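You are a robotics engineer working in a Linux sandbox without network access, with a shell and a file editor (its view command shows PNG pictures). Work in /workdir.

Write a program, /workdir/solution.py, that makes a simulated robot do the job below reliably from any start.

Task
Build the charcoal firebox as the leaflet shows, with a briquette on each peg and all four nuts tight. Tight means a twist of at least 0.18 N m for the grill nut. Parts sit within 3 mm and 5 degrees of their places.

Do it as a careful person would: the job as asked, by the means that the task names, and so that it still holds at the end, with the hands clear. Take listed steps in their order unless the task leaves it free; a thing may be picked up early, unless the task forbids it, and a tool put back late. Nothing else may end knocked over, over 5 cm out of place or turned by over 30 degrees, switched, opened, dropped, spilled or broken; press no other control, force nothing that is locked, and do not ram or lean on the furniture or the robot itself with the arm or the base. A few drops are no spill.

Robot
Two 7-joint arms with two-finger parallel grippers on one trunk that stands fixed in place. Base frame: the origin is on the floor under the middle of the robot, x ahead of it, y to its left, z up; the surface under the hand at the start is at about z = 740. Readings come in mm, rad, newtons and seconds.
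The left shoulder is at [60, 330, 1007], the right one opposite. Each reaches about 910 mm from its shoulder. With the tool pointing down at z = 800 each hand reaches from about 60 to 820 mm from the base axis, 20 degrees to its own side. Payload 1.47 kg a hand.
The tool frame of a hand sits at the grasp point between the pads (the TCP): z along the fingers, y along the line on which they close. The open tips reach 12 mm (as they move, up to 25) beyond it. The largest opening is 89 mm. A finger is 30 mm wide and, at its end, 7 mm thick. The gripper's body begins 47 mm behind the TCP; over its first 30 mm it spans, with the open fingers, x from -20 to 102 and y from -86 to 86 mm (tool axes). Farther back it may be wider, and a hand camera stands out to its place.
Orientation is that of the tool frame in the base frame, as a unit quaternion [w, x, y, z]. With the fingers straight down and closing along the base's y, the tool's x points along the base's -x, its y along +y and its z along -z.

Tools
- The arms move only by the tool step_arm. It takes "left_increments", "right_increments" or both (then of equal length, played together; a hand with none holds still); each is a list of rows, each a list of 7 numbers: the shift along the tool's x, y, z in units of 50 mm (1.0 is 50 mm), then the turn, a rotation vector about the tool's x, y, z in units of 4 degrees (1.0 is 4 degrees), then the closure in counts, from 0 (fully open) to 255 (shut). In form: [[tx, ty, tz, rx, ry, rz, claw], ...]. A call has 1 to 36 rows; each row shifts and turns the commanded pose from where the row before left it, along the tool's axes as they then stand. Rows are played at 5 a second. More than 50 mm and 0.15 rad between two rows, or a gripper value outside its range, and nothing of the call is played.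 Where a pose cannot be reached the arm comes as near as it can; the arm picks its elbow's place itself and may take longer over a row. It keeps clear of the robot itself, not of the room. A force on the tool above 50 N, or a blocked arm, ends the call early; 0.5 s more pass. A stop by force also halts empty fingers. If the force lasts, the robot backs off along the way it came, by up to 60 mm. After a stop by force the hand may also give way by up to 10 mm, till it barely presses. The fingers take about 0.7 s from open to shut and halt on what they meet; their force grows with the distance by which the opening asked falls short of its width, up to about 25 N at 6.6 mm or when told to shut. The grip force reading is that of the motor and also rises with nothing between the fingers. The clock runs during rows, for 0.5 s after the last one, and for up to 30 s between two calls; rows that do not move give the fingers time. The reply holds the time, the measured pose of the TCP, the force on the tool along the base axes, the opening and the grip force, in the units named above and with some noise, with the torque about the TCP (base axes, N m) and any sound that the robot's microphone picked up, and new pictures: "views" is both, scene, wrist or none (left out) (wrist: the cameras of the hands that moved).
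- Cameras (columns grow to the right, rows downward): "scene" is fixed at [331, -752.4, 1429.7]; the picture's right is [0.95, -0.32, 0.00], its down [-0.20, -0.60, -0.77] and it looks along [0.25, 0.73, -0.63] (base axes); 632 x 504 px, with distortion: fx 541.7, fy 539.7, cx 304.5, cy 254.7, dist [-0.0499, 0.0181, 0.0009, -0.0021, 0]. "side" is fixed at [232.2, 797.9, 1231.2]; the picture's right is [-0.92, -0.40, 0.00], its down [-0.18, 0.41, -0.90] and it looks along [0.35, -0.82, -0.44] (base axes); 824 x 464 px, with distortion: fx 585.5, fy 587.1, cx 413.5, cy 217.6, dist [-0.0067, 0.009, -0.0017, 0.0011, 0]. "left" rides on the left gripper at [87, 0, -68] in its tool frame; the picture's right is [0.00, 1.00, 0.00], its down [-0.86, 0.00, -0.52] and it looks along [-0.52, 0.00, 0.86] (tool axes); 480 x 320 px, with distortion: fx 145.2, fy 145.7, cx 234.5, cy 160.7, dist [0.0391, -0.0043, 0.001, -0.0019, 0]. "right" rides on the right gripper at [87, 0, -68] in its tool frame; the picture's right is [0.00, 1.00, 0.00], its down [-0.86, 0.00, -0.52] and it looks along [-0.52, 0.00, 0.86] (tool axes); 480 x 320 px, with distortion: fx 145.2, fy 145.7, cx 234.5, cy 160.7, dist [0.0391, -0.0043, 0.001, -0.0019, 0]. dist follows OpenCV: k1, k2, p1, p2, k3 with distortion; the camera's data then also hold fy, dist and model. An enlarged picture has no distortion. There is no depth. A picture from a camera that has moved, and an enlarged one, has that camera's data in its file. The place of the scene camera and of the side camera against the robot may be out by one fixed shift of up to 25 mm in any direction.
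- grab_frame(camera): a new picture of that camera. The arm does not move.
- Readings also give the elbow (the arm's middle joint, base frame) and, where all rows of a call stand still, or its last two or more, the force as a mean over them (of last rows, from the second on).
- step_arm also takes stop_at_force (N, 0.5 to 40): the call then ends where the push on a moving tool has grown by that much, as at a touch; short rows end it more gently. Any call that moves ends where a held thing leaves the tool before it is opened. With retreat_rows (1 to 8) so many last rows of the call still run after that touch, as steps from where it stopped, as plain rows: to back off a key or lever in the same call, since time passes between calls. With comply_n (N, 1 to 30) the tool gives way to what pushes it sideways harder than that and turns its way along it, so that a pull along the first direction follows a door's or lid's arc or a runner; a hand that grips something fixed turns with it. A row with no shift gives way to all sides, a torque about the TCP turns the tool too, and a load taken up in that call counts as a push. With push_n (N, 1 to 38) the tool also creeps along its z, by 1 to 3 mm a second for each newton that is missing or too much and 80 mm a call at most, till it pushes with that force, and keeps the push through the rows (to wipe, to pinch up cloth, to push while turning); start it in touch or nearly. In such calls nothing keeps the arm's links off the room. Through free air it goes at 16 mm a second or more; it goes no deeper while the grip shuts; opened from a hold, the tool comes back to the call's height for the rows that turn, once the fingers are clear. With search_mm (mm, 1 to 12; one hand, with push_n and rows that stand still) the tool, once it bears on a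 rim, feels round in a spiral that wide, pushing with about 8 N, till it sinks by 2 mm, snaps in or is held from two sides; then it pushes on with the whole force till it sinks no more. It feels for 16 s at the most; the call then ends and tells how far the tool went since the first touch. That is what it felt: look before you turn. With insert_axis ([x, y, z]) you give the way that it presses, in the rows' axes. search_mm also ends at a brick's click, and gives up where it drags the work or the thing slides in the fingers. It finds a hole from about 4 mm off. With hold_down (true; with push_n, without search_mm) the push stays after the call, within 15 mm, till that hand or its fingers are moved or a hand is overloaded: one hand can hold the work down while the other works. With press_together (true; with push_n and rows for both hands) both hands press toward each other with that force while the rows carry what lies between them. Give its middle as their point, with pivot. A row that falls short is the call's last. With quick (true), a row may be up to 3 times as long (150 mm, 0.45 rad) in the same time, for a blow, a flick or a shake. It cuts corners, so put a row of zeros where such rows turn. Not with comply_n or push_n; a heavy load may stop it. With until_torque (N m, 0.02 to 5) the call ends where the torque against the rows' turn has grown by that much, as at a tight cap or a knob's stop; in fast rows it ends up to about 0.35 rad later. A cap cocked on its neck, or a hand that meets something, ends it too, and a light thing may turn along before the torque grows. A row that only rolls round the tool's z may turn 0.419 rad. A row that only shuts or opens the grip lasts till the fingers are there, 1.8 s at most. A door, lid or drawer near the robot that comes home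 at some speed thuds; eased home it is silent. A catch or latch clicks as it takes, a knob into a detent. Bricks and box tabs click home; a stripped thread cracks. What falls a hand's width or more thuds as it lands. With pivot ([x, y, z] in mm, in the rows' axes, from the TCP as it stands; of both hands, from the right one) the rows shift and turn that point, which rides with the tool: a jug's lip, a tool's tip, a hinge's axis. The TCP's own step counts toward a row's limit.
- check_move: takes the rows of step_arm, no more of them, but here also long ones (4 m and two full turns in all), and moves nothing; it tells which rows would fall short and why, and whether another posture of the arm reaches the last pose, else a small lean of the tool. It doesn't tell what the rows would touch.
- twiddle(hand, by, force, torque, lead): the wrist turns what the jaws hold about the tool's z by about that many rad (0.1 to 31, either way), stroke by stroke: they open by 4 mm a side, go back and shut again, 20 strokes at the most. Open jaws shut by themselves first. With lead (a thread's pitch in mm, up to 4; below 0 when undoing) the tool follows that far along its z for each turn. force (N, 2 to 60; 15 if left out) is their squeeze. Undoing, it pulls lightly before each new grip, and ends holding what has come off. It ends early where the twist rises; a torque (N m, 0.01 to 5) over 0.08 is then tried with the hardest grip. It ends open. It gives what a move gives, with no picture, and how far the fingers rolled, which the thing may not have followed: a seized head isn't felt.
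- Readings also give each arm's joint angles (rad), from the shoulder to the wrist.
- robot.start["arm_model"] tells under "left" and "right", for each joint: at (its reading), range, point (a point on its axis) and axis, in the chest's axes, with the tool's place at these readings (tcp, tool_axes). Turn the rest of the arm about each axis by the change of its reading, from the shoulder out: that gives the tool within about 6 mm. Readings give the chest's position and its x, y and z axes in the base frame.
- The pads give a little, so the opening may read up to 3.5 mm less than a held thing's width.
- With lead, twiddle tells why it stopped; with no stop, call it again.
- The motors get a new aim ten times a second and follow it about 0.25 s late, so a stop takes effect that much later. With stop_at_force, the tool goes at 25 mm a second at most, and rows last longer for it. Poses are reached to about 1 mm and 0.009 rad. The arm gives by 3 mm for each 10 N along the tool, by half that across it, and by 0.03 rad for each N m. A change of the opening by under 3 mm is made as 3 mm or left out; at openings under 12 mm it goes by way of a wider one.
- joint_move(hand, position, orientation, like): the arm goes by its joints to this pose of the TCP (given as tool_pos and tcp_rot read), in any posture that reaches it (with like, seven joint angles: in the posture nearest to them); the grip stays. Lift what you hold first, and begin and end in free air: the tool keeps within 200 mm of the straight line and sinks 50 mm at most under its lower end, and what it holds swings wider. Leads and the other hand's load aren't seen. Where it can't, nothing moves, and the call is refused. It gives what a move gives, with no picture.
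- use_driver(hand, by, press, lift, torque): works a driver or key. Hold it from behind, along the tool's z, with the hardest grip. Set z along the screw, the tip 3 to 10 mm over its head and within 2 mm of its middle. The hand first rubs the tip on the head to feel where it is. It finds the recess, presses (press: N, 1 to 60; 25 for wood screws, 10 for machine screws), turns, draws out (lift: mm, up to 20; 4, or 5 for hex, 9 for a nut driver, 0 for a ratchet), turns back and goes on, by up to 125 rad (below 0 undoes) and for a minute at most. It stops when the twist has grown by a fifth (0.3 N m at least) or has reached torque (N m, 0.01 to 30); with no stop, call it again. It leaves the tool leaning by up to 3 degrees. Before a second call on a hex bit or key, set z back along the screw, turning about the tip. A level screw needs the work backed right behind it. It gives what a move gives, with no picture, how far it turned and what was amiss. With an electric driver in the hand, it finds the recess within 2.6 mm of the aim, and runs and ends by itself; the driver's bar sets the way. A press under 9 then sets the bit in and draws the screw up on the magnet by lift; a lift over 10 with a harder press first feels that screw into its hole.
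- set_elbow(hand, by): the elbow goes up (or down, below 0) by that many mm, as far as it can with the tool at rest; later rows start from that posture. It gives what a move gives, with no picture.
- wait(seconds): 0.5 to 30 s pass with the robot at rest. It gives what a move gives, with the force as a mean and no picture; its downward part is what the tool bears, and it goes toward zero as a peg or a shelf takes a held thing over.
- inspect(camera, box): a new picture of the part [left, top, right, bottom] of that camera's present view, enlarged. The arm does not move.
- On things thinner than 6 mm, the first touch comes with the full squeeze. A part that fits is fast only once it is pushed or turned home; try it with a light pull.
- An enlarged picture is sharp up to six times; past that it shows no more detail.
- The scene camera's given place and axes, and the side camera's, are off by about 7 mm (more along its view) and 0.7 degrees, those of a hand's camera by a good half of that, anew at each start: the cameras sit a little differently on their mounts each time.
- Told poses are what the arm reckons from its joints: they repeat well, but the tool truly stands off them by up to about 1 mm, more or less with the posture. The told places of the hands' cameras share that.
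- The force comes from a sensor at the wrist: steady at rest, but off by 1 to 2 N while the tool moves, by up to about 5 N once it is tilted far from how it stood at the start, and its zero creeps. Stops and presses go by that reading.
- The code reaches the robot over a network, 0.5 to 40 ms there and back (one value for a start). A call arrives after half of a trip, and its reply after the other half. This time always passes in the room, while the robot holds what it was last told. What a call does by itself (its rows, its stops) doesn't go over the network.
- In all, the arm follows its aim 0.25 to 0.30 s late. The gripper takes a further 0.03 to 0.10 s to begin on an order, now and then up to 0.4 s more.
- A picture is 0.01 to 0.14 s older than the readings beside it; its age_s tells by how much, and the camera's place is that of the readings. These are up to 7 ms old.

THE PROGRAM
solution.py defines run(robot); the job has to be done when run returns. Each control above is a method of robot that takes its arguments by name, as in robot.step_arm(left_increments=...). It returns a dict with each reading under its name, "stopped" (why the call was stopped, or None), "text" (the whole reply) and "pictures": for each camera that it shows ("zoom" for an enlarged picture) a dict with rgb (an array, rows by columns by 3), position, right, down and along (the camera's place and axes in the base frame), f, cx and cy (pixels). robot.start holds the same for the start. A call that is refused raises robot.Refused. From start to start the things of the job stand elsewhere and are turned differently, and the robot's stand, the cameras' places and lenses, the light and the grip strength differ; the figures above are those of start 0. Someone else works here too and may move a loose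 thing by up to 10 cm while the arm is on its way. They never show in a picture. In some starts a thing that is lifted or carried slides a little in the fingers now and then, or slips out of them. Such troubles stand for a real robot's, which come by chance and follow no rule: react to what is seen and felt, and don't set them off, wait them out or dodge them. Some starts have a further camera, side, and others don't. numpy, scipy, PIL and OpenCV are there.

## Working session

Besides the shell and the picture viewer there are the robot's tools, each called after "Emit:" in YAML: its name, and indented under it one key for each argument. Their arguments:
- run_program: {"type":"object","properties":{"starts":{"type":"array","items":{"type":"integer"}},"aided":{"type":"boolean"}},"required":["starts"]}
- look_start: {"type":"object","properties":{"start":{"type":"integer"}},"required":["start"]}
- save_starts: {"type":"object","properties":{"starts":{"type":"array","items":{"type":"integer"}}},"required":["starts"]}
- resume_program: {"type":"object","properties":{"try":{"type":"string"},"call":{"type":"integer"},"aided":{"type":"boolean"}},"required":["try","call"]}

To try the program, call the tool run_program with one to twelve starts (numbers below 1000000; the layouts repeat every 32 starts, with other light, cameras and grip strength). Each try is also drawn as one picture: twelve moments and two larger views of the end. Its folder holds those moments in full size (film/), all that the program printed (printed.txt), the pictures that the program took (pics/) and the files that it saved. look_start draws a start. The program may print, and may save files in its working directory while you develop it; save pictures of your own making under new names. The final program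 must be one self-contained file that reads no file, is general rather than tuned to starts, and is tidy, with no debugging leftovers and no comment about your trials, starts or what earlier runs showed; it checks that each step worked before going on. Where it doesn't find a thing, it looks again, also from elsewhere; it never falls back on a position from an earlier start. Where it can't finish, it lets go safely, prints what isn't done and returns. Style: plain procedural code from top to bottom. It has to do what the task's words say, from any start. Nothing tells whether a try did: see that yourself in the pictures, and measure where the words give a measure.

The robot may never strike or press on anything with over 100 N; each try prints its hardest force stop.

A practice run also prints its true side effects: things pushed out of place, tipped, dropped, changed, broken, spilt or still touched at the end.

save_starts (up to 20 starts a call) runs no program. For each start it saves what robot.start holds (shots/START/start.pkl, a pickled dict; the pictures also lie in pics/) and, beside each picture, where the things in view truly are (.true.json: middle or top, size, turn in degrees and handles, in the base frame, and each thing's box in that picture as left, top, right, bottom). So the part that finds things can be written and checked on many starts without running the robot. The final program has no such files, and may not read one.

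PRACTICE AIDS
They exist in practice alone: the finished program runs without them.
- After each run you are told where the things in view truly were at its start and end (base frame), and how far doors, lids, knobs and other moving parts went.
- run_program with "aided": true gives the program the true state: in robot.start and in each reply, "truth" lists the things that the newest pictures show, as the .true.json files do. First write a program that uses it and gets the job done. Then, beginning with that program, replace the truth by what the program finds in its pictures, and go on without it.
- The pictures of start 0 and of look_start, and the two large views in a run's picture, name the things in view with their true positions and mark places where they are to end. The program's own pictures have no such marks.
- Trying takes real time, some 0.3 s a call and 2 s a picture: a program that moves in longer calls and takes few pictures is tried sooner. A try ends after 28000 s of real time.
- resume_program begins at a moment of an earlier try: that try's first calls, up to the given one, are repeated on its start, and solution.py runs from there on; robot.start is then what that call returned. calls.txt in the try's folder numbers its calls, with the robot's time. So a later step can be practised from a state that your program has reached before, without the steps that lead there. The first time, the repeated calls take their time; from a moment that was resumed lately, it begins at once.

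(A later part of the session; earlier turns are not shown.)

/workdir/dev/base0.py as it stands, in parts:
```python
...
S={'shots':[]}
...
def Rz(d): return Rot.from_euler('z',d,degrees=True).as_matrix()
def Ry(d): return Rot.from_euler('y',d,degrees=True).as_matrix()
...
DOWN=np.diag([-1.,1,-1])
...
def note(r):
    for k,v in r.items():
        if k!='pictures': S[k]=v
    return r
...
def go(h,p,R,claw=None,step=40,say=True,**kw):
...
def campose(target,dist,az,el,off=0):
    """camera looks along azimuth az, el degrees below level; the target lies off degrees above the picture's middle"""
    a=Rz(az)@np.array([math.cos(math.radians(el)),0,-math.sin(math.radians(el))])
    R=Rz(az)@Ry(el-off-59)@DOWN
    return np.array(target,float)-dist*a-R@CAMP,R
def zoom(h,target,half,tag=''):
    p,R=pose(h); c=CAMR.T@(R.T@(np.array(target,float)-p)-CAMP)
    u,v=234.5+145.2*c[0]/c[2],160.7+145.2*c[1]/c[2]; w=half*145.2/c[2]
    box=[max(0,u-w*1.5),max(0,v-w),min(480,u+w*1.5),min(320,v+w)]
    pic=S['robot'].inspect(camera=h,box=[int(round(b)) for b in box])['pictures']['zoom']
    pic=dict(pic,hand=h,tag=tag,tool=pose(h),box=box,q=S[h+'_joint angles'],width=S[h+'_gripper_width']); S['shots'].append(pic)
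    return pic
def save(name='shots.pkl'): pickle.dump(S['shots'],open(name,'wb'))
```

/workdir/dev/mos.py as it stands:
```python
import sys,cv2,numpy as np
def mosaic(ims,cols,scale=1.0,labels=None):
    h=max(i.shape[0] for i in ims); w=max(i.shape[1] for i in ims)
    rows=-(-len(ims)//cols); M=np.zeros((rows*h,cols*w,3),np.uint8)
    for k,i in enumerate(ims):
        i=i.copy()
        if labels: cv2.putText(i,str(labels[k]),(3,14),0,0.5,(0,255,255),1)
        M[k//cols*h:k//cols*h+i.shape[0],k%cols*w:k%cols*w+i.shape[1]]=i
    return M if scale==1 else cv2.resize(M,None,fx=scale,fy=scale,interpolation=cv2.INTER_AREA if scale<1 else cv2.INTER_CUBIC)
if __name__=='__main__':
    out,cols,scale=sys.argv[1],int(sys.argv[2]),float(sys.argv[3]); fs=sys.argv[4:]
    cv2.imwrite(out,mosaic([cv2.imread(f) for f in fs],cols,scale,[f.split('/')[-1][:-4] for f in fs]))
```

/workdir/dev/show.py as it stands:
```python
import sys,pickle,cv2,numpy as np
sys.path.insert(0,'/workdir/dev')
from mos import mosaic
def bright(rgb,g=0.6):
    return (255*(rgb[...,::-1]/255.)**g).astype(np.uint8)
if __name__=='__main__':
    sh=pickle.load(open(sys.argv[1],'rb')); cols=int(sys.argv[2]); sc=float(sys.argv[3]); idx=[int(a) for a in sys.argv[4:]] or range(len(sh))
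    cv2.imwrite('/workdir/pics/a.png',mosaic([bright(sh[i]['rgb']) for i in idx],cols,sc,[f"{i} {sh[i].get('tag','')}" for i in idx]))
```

View /workdir/pics/b.png

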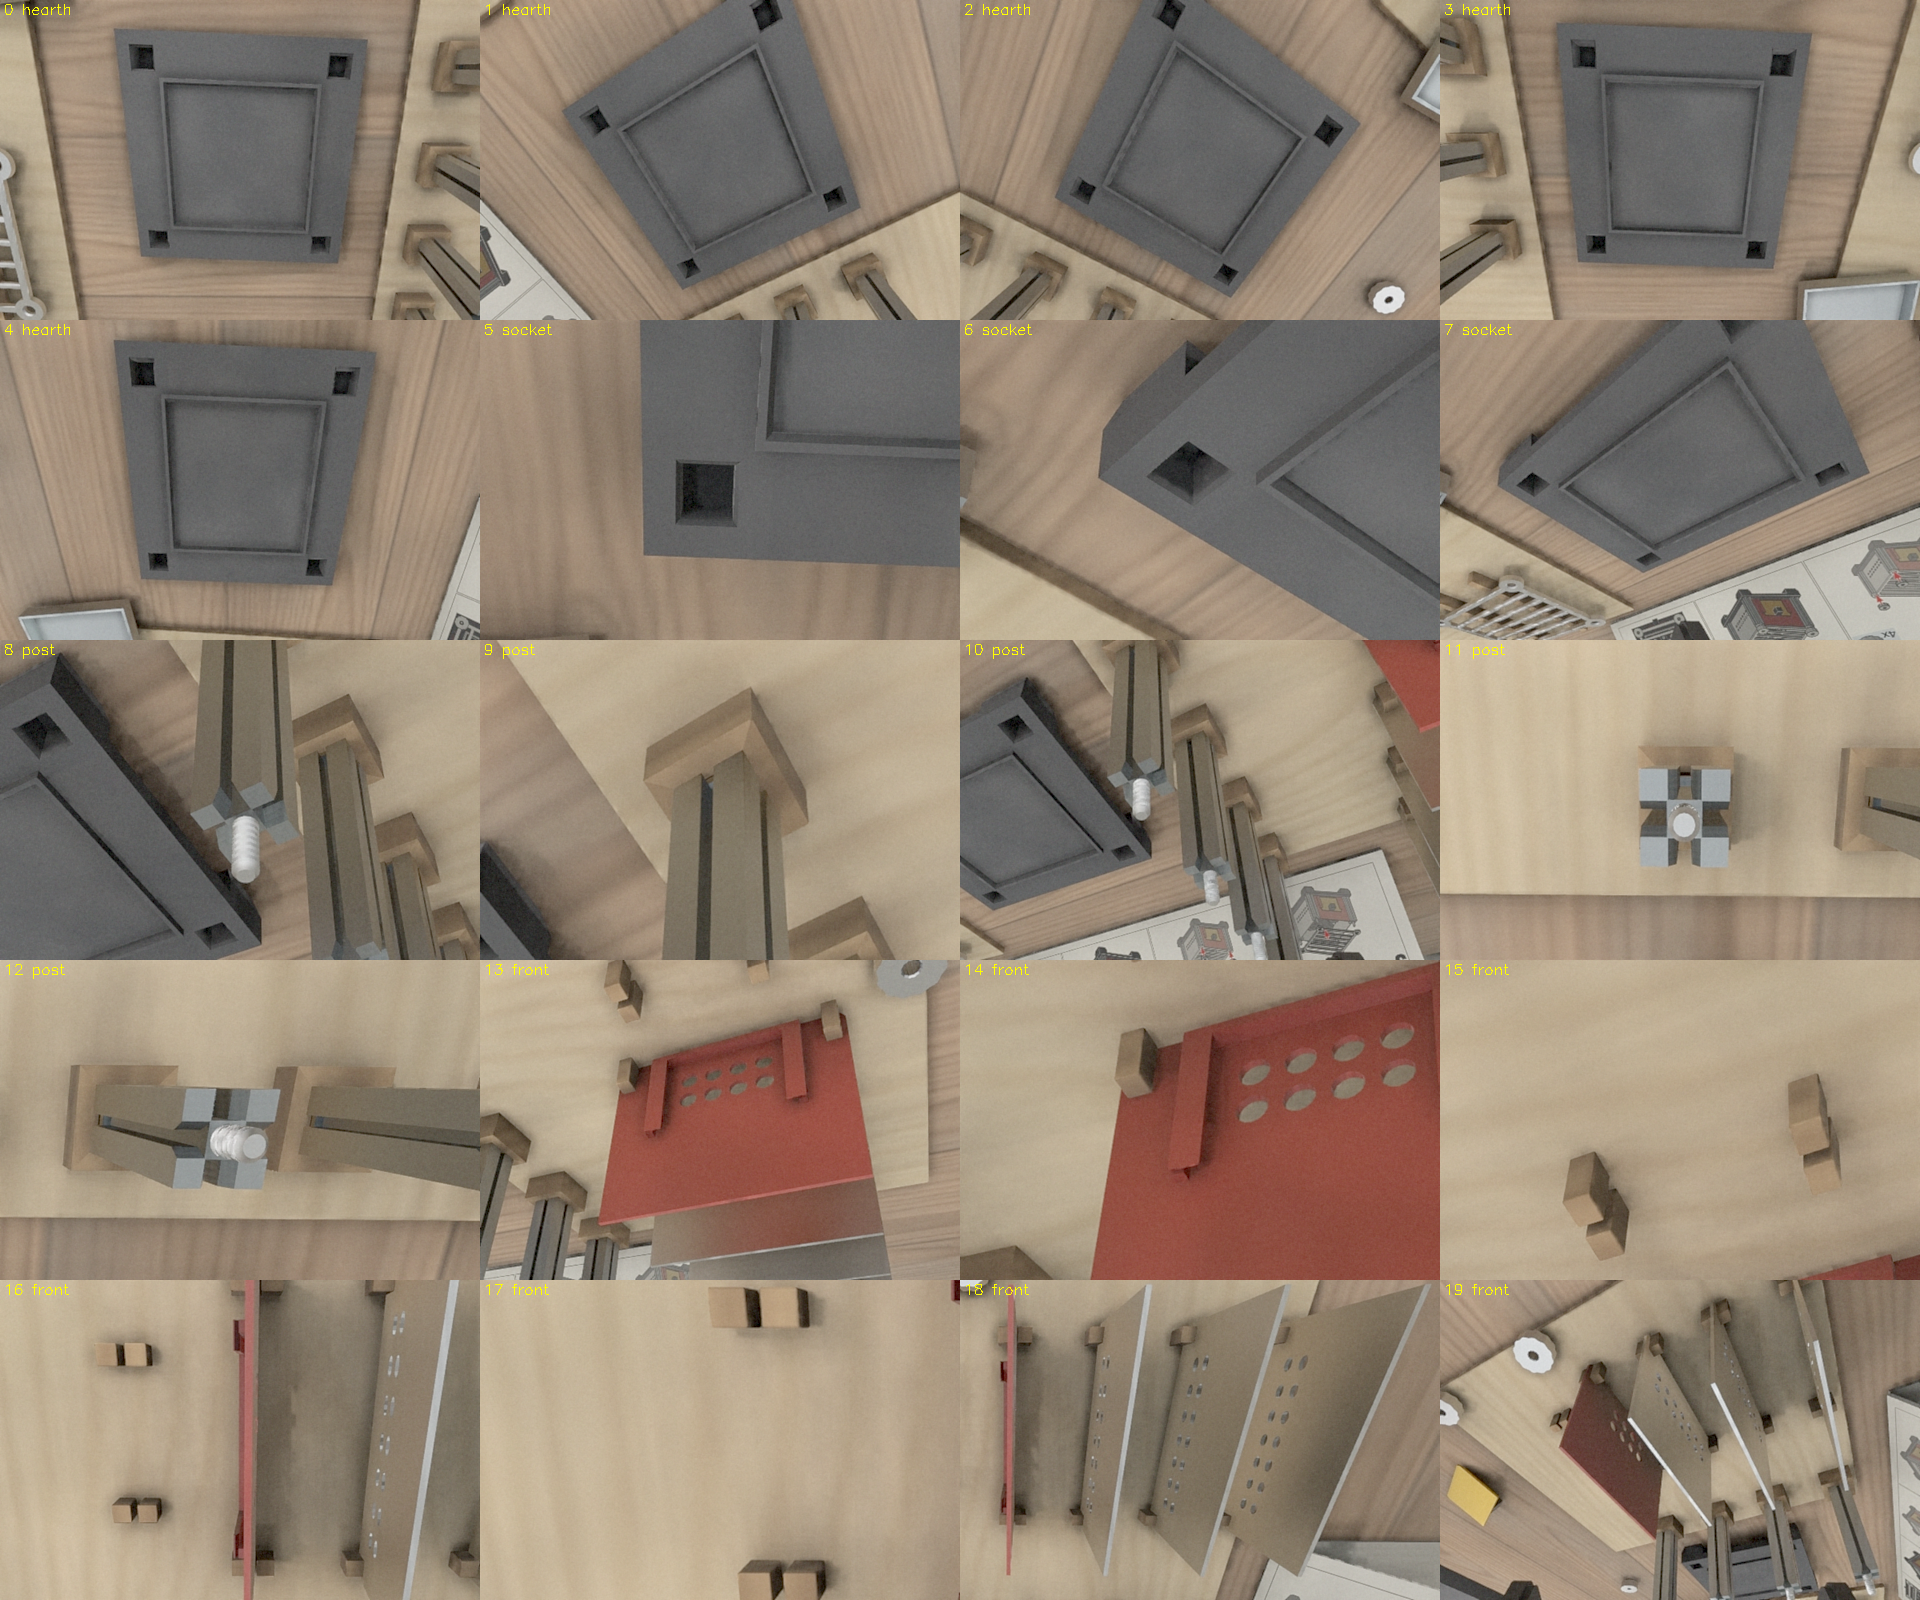

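View /workdir/pics/a.png

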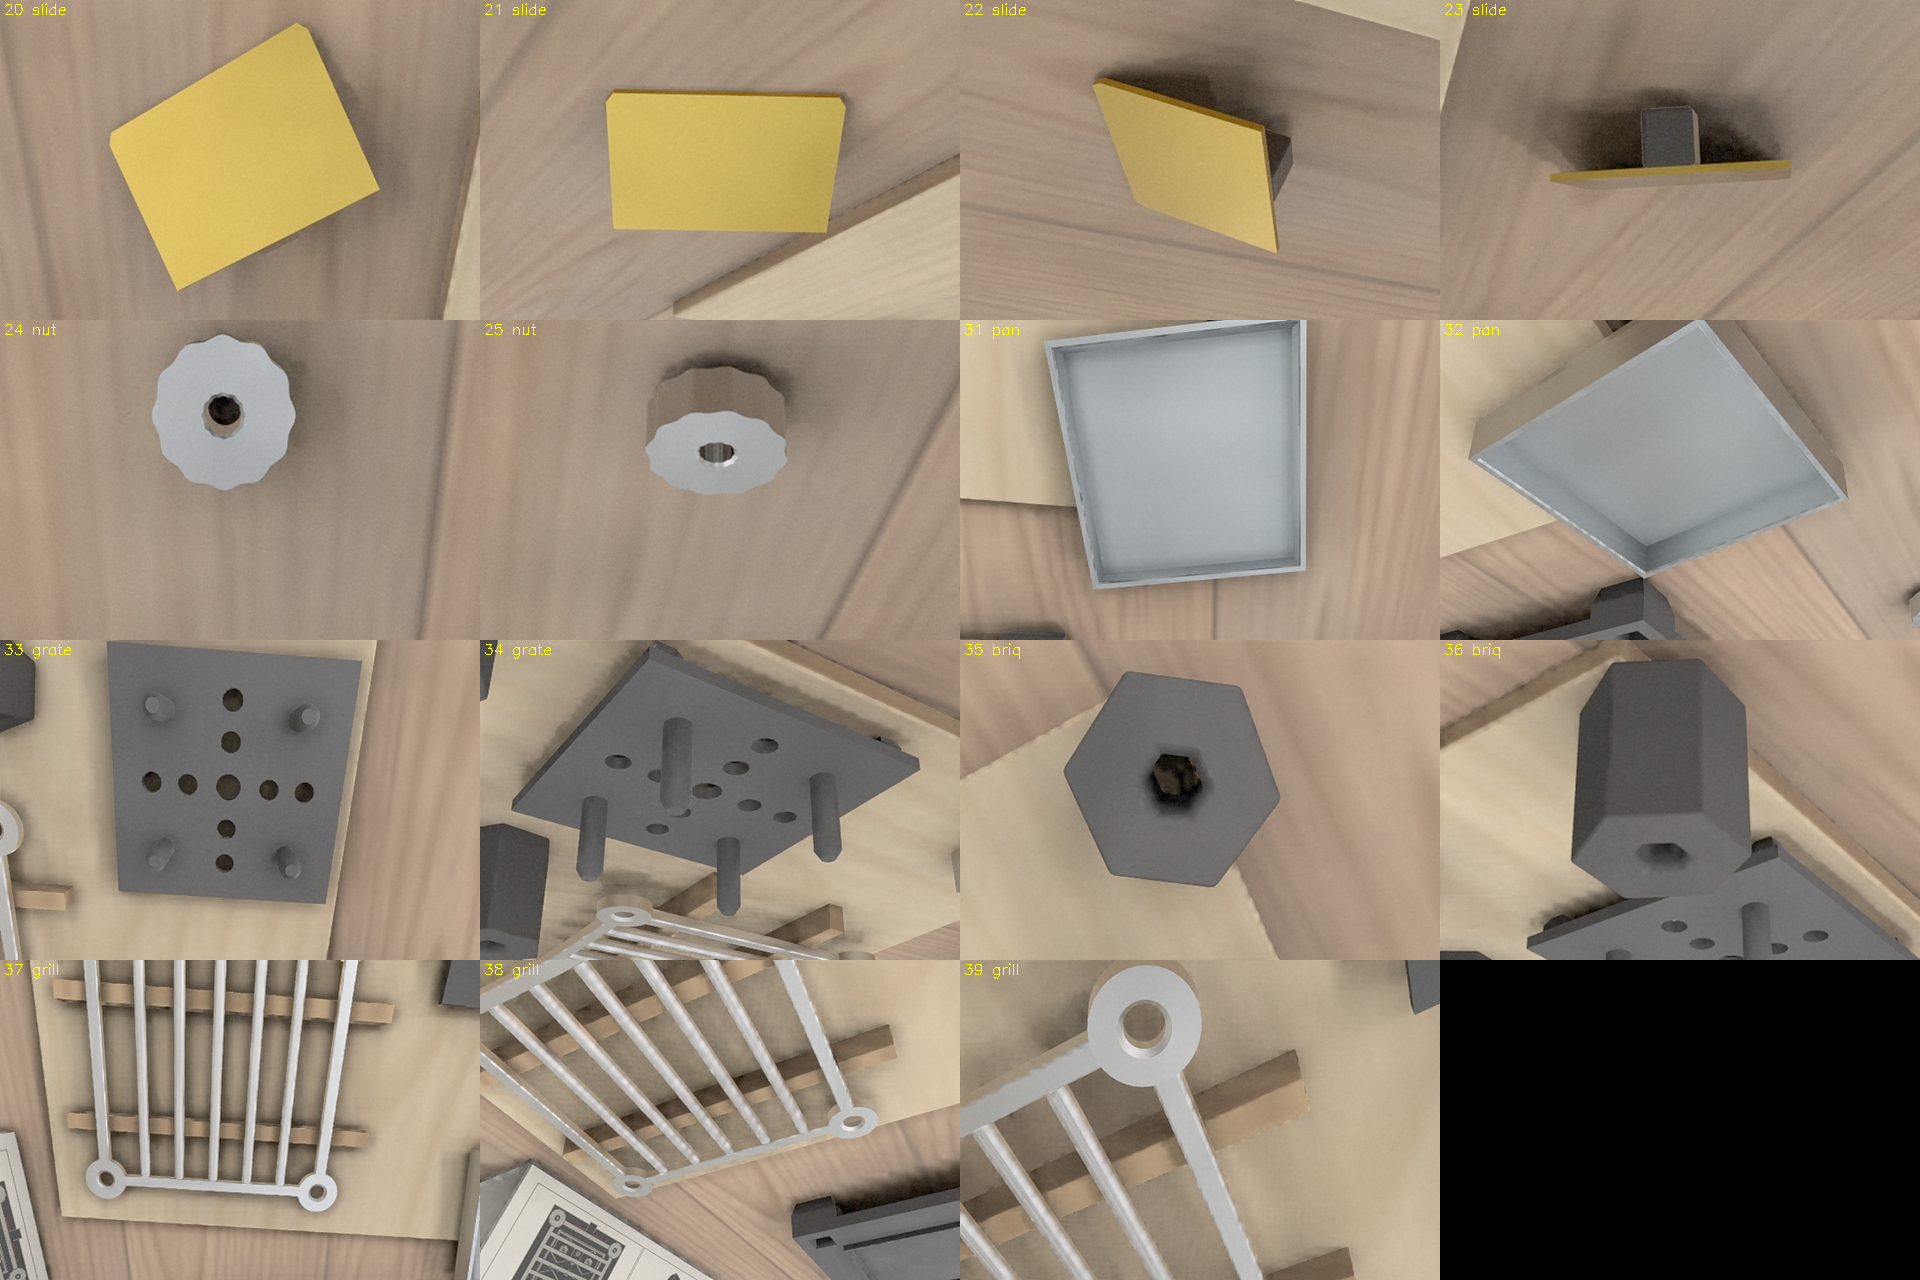

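```bash
cd /workdir; cat > dev/t3.py <<'E'
def run(robot):
    S['robot']=robot; note(robot.start)
    go('right',[420,-330,950],Rz(-180)@DOWN,say=False)
    h='left'
    R=Rz(180)@DOWN
    go(h,[550,100,950],R)
    Z=[0,0,0,0,0,0,0]
    def st(rows,**kw):
        r=note(robot.step_arm(left_increments=rows,**kw)); print(r['t'],r['left_tool_pos'],r['left_tcp_rot'],r['left_wrist_force'],r['left_gripper_width'],r['left_gripper_force'],r['stopped']); return r
    st([Z]);st([Z]);st([Z]*5)
    for d in (0.2,0.2,0.5,1,-1,-.5,10,-10,40,-40): st([[d/50,0,0,0,0,0,0]])
    print('wait',robot.wait(seconds=1)['left_tool_pos'])
    for d in (0.5,-.5,2,-2): st([[0,d/50,0,0,0,0,0]])
    for d in (0.5,-.5,2,-2): st([[0,0,d/50,0,0,0,0]])
    # look at the left gripper with the right camera
    go('left',[520,0,900],Rz(90)@DOWN)
    p,R=campose([520,0,930],330,90,10,0); go('right',p,R)
    zoom('right',[520,0,950],100,'grip')
    for c in (0,40,80,120,160,200,220,240,255):
        st([[0,0,0,0,0,0,c]]); 
        if c in (0,120,255):
            zoom('right',[520,0,920],55,'grip%d'%c); zoom('left',[520,0,900],50,'own%d'%c)
    S['leftclaw']=255
    go('left',[520,0,900],Rz(180)@DOWN)
    zoom('right',[520,0,950],110,'grip');zoom('right',[520,0,920],55,'grip')
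    go('left',[520,0,900],Rz(180)@DOWN,claw=0)
    zoom('right',[520,0,950],110,'grip');zoom('right',[520,0,920],55,'grip')
    go('left',[520,0,900],Rz(270)@DOWN,claw=0)
    zoom('right',[520,0,950],110,'grip')
    go('right',[420,-330,950],Rz(-180)@DOWN,say=False)
    # pull the hearth
    R=Ry(-20)@Rz(178)@DOWN
    go(h,[700,14,900],R,claw=40)
    go(h,[738,14,800],R)
    go(h,[738,14,772],R,stop_at_force=8)
    for x in (720,700,680,660,640):
        go(h,[x,14,772],R,step=5,stop_at_force=25)
    go(h,[650,14,900],R)
    save()
E
cat dev/base0.py dev/t3.py > solution.py
```

```text
(no output)
```

Emit:
run_program:
  starts: [0]

```text
start 0: the program ran to its end; ended at 74 s after 60 calls; force stops 0; side effects: none; picture: runs/006_start0/film.png
truly, at the start (base frame, mm): cast iron hearth middle [638.0, 14.0, 755.0], turned 178.0 degrees; corner post middle [580.0, 155.0, 810.0], turned -90.0 degrees; corner post middle [642.0, 155.0, 810.0], turned -90.0 degrees; corner post middle [704.0, 155.0, 810.0], turned -90.0 degrees; corner post middle [766.0, 155.0, 810.0], turned -90.0 degrees; side panel middle [672.0, 305.0, 792.0], turned -90.0 degrees; side panel middle [720.0, 305.0, 792.0], turned -90.0 degrees; side panel middle [767.0, 305.0, 792.0], turned -90.0 degrees; front panel middle [621.0, 305.0, 792.0], turned -90.0 degrees; draft slide middle [417.0, 290.0, 744.0], turned 28.0 degrees; ash pan middle [501.0, -136.0, 756.0], turned -84.0 degrees; fire grate middle [539.0, -289.0, 766.0], turned -94.0 degrees; hex briquette middle [483.0, -385.0, 768.0], turned 53.0 degrees; hex briquette middle [590.0, -388.0, 768.0], turned -94.0 degrees; hex briquette middle [735.0, -402.0, 768.0], turned 142.0 degrees; hex briquette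 middle [629.0, -326.0, 768.0], turned 108.0 degrees
truly, at the end (base frame, mm): cast iron hearth middle [585.0, 15.0, 755.0], turned 178.0 degrees; corner post middle [580.0, 155.0, 810.0], turned -90.0 degrees; corner post middle [642.0, 155.0, 810.0], turned -90.0 degrees; corner post middle [704.0, 155.0, 810.0], turned -90.0 degrees; corner post middle [766.0, 155.0, 810.0], turned -90.0 degrees; side panel middle [672.0, 305.0, 792.0], turned -90.0 degrees; side panel middle [720.0, 305.0, 792.0], turned -90.0 degrees; side panel middle [767.0, 305.0, 792.0], turned -90.0 degrees; front panel middle [621.0, 305.0, 792.0], turned -90.0 degrees; draft slide middle [417.0, 290.0, 744.0], turned 28.0 degrees; ash pan middle [501.0, -136.0, 756.0], turned -84.0 degrees; fire grate middle [539.0, -289.0, 766.0], turned -94.0 degrees; hex briquette middle [483.0, -385.0, 768.0], turned 53.0 degrees; hex briquette middle [590.0, -388.0, 768.0], turned -94.0 degrees; hex briquette middle [735.0, -402.0, 768.0], turned 142.0 degrees; hex briquette middle [629.0, -326.0, 768.0], turned 108.0 degrees
8, -0.706, -0.001] [-0.2, -0.2, 0.3] 60.8 0.0 None
39.8 [520.7, -0.0, 899.9] [-0.001, 0.708, -0.706, -0.001] [-0.2, -0.3, 0.6] 46.8 0.1 None
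40.8 [520.7, -0.0, 899.9] [-0.001, 0.708, -0.706, -0.001] [-0.2, -0.1, 0.2] 32.8 0.0 None
41.7 [520.7, -0.0, 899.9] [-0.001, 0.708, -0.706, -0.001] [-0.3, 0.1, 0.6] 18.8 0.2 None
42.7 [520.7, -0.0, 899.9] [-0.001, 0.708, -0.706, -0.001] [-0.4, -0.2, 0.4] 12.0 0.1 None
43.6 [520.7, -0.0, 899.9] [-0.001, 0.708, -0.706, -0.001] [-0.3, 0.1, 0.4] 6.0 0.0 None
44.5 [520.7, -0.0, 899.9] [-0.001, 0.708, -0.706, -0.001] [-0.4, 0.1, 0.5] 0.0 20.7 None
go left [520.   0. 900.] err [ 0.2  0.9 -0.3] [-0.   -0.34  0.23] None t 47.5 F [0.1, -0.8, 0.4] w 0.0 []
go left [520.   0. 900.] err [-0.9 -0.7 -0.2] [ 0.11 -0.23 -0.23] None t 48.8 F [0.3, -0.2, 0.1] w 88.8 []
go left [520.   0. 900.] err [ 0.9  0.3 -0.5] [-0.08  0.57 -0.08] None t 52.0 F [-0.2, -0.1, 0.4] w 88.8 []
go left [700.  14. 900.] err [ 0.  -0.5  0.8] [ 0.01 -0.04 -0.09] None t 59.8 F [-0.1, -1.2, 0.0] w 74.8 []
go left [738.  14. 800.] err [1.7 0.5 3.4] [-0.17 -0.39  0.22] None t 61.0 F [0.4, -0.1, 1.1] w 74.8 []
go left [738.  14. 772.] err [-2.1  0.8 -3.3] [0.07 0.3  0.27] None t 62.8 F [-0.5, -0.1, 0.6] w 74.8 []
go left [720.  14. 772.] err [4.9 1.9 2.2] [ 0.1  -0.28  0.04] None t 64.1 F [7.7, -0.2, -0.5] w 74.8 []
go left [700.  14. 772.] err [5.7 0.4 9.6] [-0.14 -1.31 -0.01] None t 65.8 F [12.7, 1.2, 7.9] w 75.2 []
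go left [680.  14. 772.] err [14.6  0.  11.1] [-0.84 -1.3  -0.01] stopped in row 6 (left hand): the force on the tool changed by as much as was asked; the commanded pose now lies on the row's line, as far along as the tool got t 67.5 F [0.9, -0.2, 0.7] w 74.8 ["stopped in row 6 (left hand): the force on the tool changed by as much as was asked; the commanded pose now lies on the row's line, as far along as the tool got"]
go left [660.  14. 772.] err [21.7  3.5 13.8] [-0.68 -1.89  0.36] stopped in row 7 (left hand): the force on the tool changed by as much as was asked; the commanded pose now lies on the row's line, as far along as the tool got t 69.4 F [0.1, 0.5, 0.0] w 74.8 ["stopped in row 7 (left hand): the force on the tool changed by as much as was asked; the commanded pose now lies on the row's line, as far along as the tool got"]
go left [640.  14. 772.] err [ 7.  -1.4 16.2] [-0.38 -1.09  0.07] None t 72.3 F [5.6, 0.1, 14.4] w 72.4 []
go left [650.  14. 900.] err [ -5.8   0.9 -16.9] [ 0.26  1.11 -0.05] None t 73.6 F [0.5, -0.2, 0.4] w 75.2 []
```

```bash
cd /workdir; d=$(ls -d runs/* | tail -1); head -38 $d/printed.txt | cut -c1-150; cp $d/shots.pkl dev/grip0.pkl; python3 dev/show.py dev/grip0.pkl 4 1
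```

```text
go left [550. 100. 950.] err [0.6 0.  0.5] [0.   0.23 0.11] None t 11.0 F [-0.1, 0.3, -0.1] w 88.8 []
11.7 [550.2, 99.9, 950.2] [0.0, 1.0, -0.001, -0.002] [0.3, -0.2, 0.1] 88.8 0.0 None
12.5 [550.2, 99.9, 950.3] [0.0, 1.0, -0.001, -0.002] [0.3, -0.1, -0.1] 88.8 0.1 None
14.0 [550.2, 99.9, 950.3] [0.0, 1.0, -0.001, -0.002] [0.0, -0.3, 0.0] 88.8 0.0 None
14.8 [550.2, 99.9, 950.3] [0.0, 1.0, -0.001, -0.002] [0.2, -0.3, 0.1] 88.8 0.0 None
15.5 [550.2, 99.9, 950.3] [0.0, 1.0, -0.001, -0.002] [0.2, -0.4, 0.1] 88.8 0.2 None
16.2 [551.1, 99.8, 950.4] [0.0, 1.0, -0.001, -0.002] [0.2, -0.3, 0.1] 88.8 0.0 None
17.0 [552.3, 100.4, 950.5] [0.001, 1.0, -0.001, -0.002] [0.2, 0.0, 0.4] 88.8 0.0 None
17.7 [551.4, 100.3, 950.1] [0.0, 1.0, -0.001, -0.002] [0.2, -0.2, 0.6] 88.8 0.1 None
18.4 [550.2, 99.8, 950.0] [0.0, 1.0, -0.001, -0.002] [-0.2, 0.1, 0.0] 88.8 0.1 None
19.2 [560.6, 100.6, 950.3] [0.0, 1.0, -0.001, -0.003] [0.4, -0.1, 0.0] 88.8 0.0 None
19.9 [550.6, 100.4, 950.2] [0.0, 1.0, -0.001, -0.002] [-0.1, 0.1, 0.5] 88.8 0.2 None
20.6 [590.2, 99.7, 950.4] [0.0, 1.0, -0.002, -0.003] [0.3, -0.2, 0.2] 88.8 0.0 None
21.4 [550.3, 100.7, 950.0] [0.0, 1.0, -0.001, -0.001] [0.0, 0.8, 0.0] 88.8 0.1 None
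wait [550.6, 100.2, 950.4]
23.6 [550.0, 99.4, 950.6] [0.0, 1.0, -0.001, -0.002] [-0.2, 0.5, -0.1] 88.8 0.1 None
24.4 [550.5, 100.5, 950.5] [0.0, 1.0, -0.001, -0.002] [-0.4, 0.6, 0.3] 88.8 0.0 None
25.1 [550.6, 97.9, 950.4] [0.0, 1.0, -0.001, -0.002] [-0.2, 0.0, 0.0] 88.8 0.1 None
25.8 [550.5, 100.4, 950.5] [0.0, 1.0, -0.001, -0.002] [-0.1, -0.2, 0.2] 88.8 0.0 None
26.6 [550.5, 100.3, 950.5] [0.0, 1.0, -0.001, -0.002] [-0.1, -0.4, 0.3] 88.8 0.1 None
27.3 [550.5, 100.3, 950.5] [0.0, 1.0, -0.001, -0.002] [0.0, -0.1, 0.1] 88.8 0.0 None
28.0 [550.3, 100.2, 947.9] [0.0, 1.0, -0.001, -0.002] [-0.2, -0.1, -0.2] 88.8 0.0 None
28.8 [550.2, 100.1, 950.5] [0.001, 1.0, -0.001, -0.002] [-0.1, -0.2, 0.2] 88.8 0.1 None
go left [520.   0. 900.] err [ 0.9 -0.2 -0.2] [ 0.16 -0.    0.16] None t 31.9 F [0.4, -0.4, 0.9] w 88.8 []
go right [ 520.  -216.6 1008.4] err [ 1.2 -0.1 -1.1] [ 0.04  0.32 -0.12] None t 36.2 F [0.2, 2.2, 0.8] w 88.8 []
37.0 [520.7, -0.0, 899.8] [-0.001, 0.708, -0.706, -0.001] [-0.2, -0.1, 0.4] 88.8 0.1 None
38.0 [520.7, -0.0, 899.9] [-0.001, 0.708, -0.706, -0.001] [-0.6, -0.5, 0.3] 74.8 0.0 None
38.9 [520.7, -0.0, 899.9] [-0.001, 0.708, -0.706, -0.001] [-0.2, -0.2, 0.3] 60.8 0.0 None
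39.8 [520.7, -0.0, 899.9] [-0.001, 0.708, -0.706, -0.001] [-0.2, -0.3, 0.6] 46.8 0.1 None
40.8 [520.7, -0.0, 899.9] [-0.001, 0.708, -0.706, -0.001] [-0.2, -0.1, 0.2] 32.8 0.0 None
41.7 [520.7, -0.0, 899.9] [-0.001, 0.708, -0.706, -0.001] [-0.3, 0.1, 0.6] 18.8 0.2 None
42.7 [520.7, -0.0, 899.9] [-0.001, 0.708, -0.706, -0.001] [-0.4, -0.2, 0.4] 12.0 0.1 None
43.6 [520.7, -0.0, 899.9] [-0.001, 0.708, -0.706, -0.001] [-0.3, 0.1, 0.4] 6.0 0.0 None
44.5 [520.7, -0.0, 899.9] [-0.001, 0.708, -0.706, -0.001] [-0.4, 0.1, 0.5] 0.0 20.7 None
go left [520.   0. 900.] err [ 0.2  0.9 -0.3] [-0.   -0.34  0.23] None t 47.5 F [0.1, -0.8, 0.4] w 0.0 []
go left [520.   0. 900.] err [-0.9 -0.7 -0.2] [ 0.11 -0.23 -0.23] None t 48.8 F [0.3, -0.2, 0.1] w 88.8 []
go left [520.   0. 900.] err [ 0.9  0.3 -0.5] [-0.08  0.57 -0.08] None t 52.0 F [-0.2, -0.1, 0.4] w 88.8 []
go left [700.  14. 900.] err [ 0.  -0.5  0.8] [ 0.01 -0.04 -0.09] None t 59.8 F [-0.1, -1.2, 0.0] w 74.8 []
```

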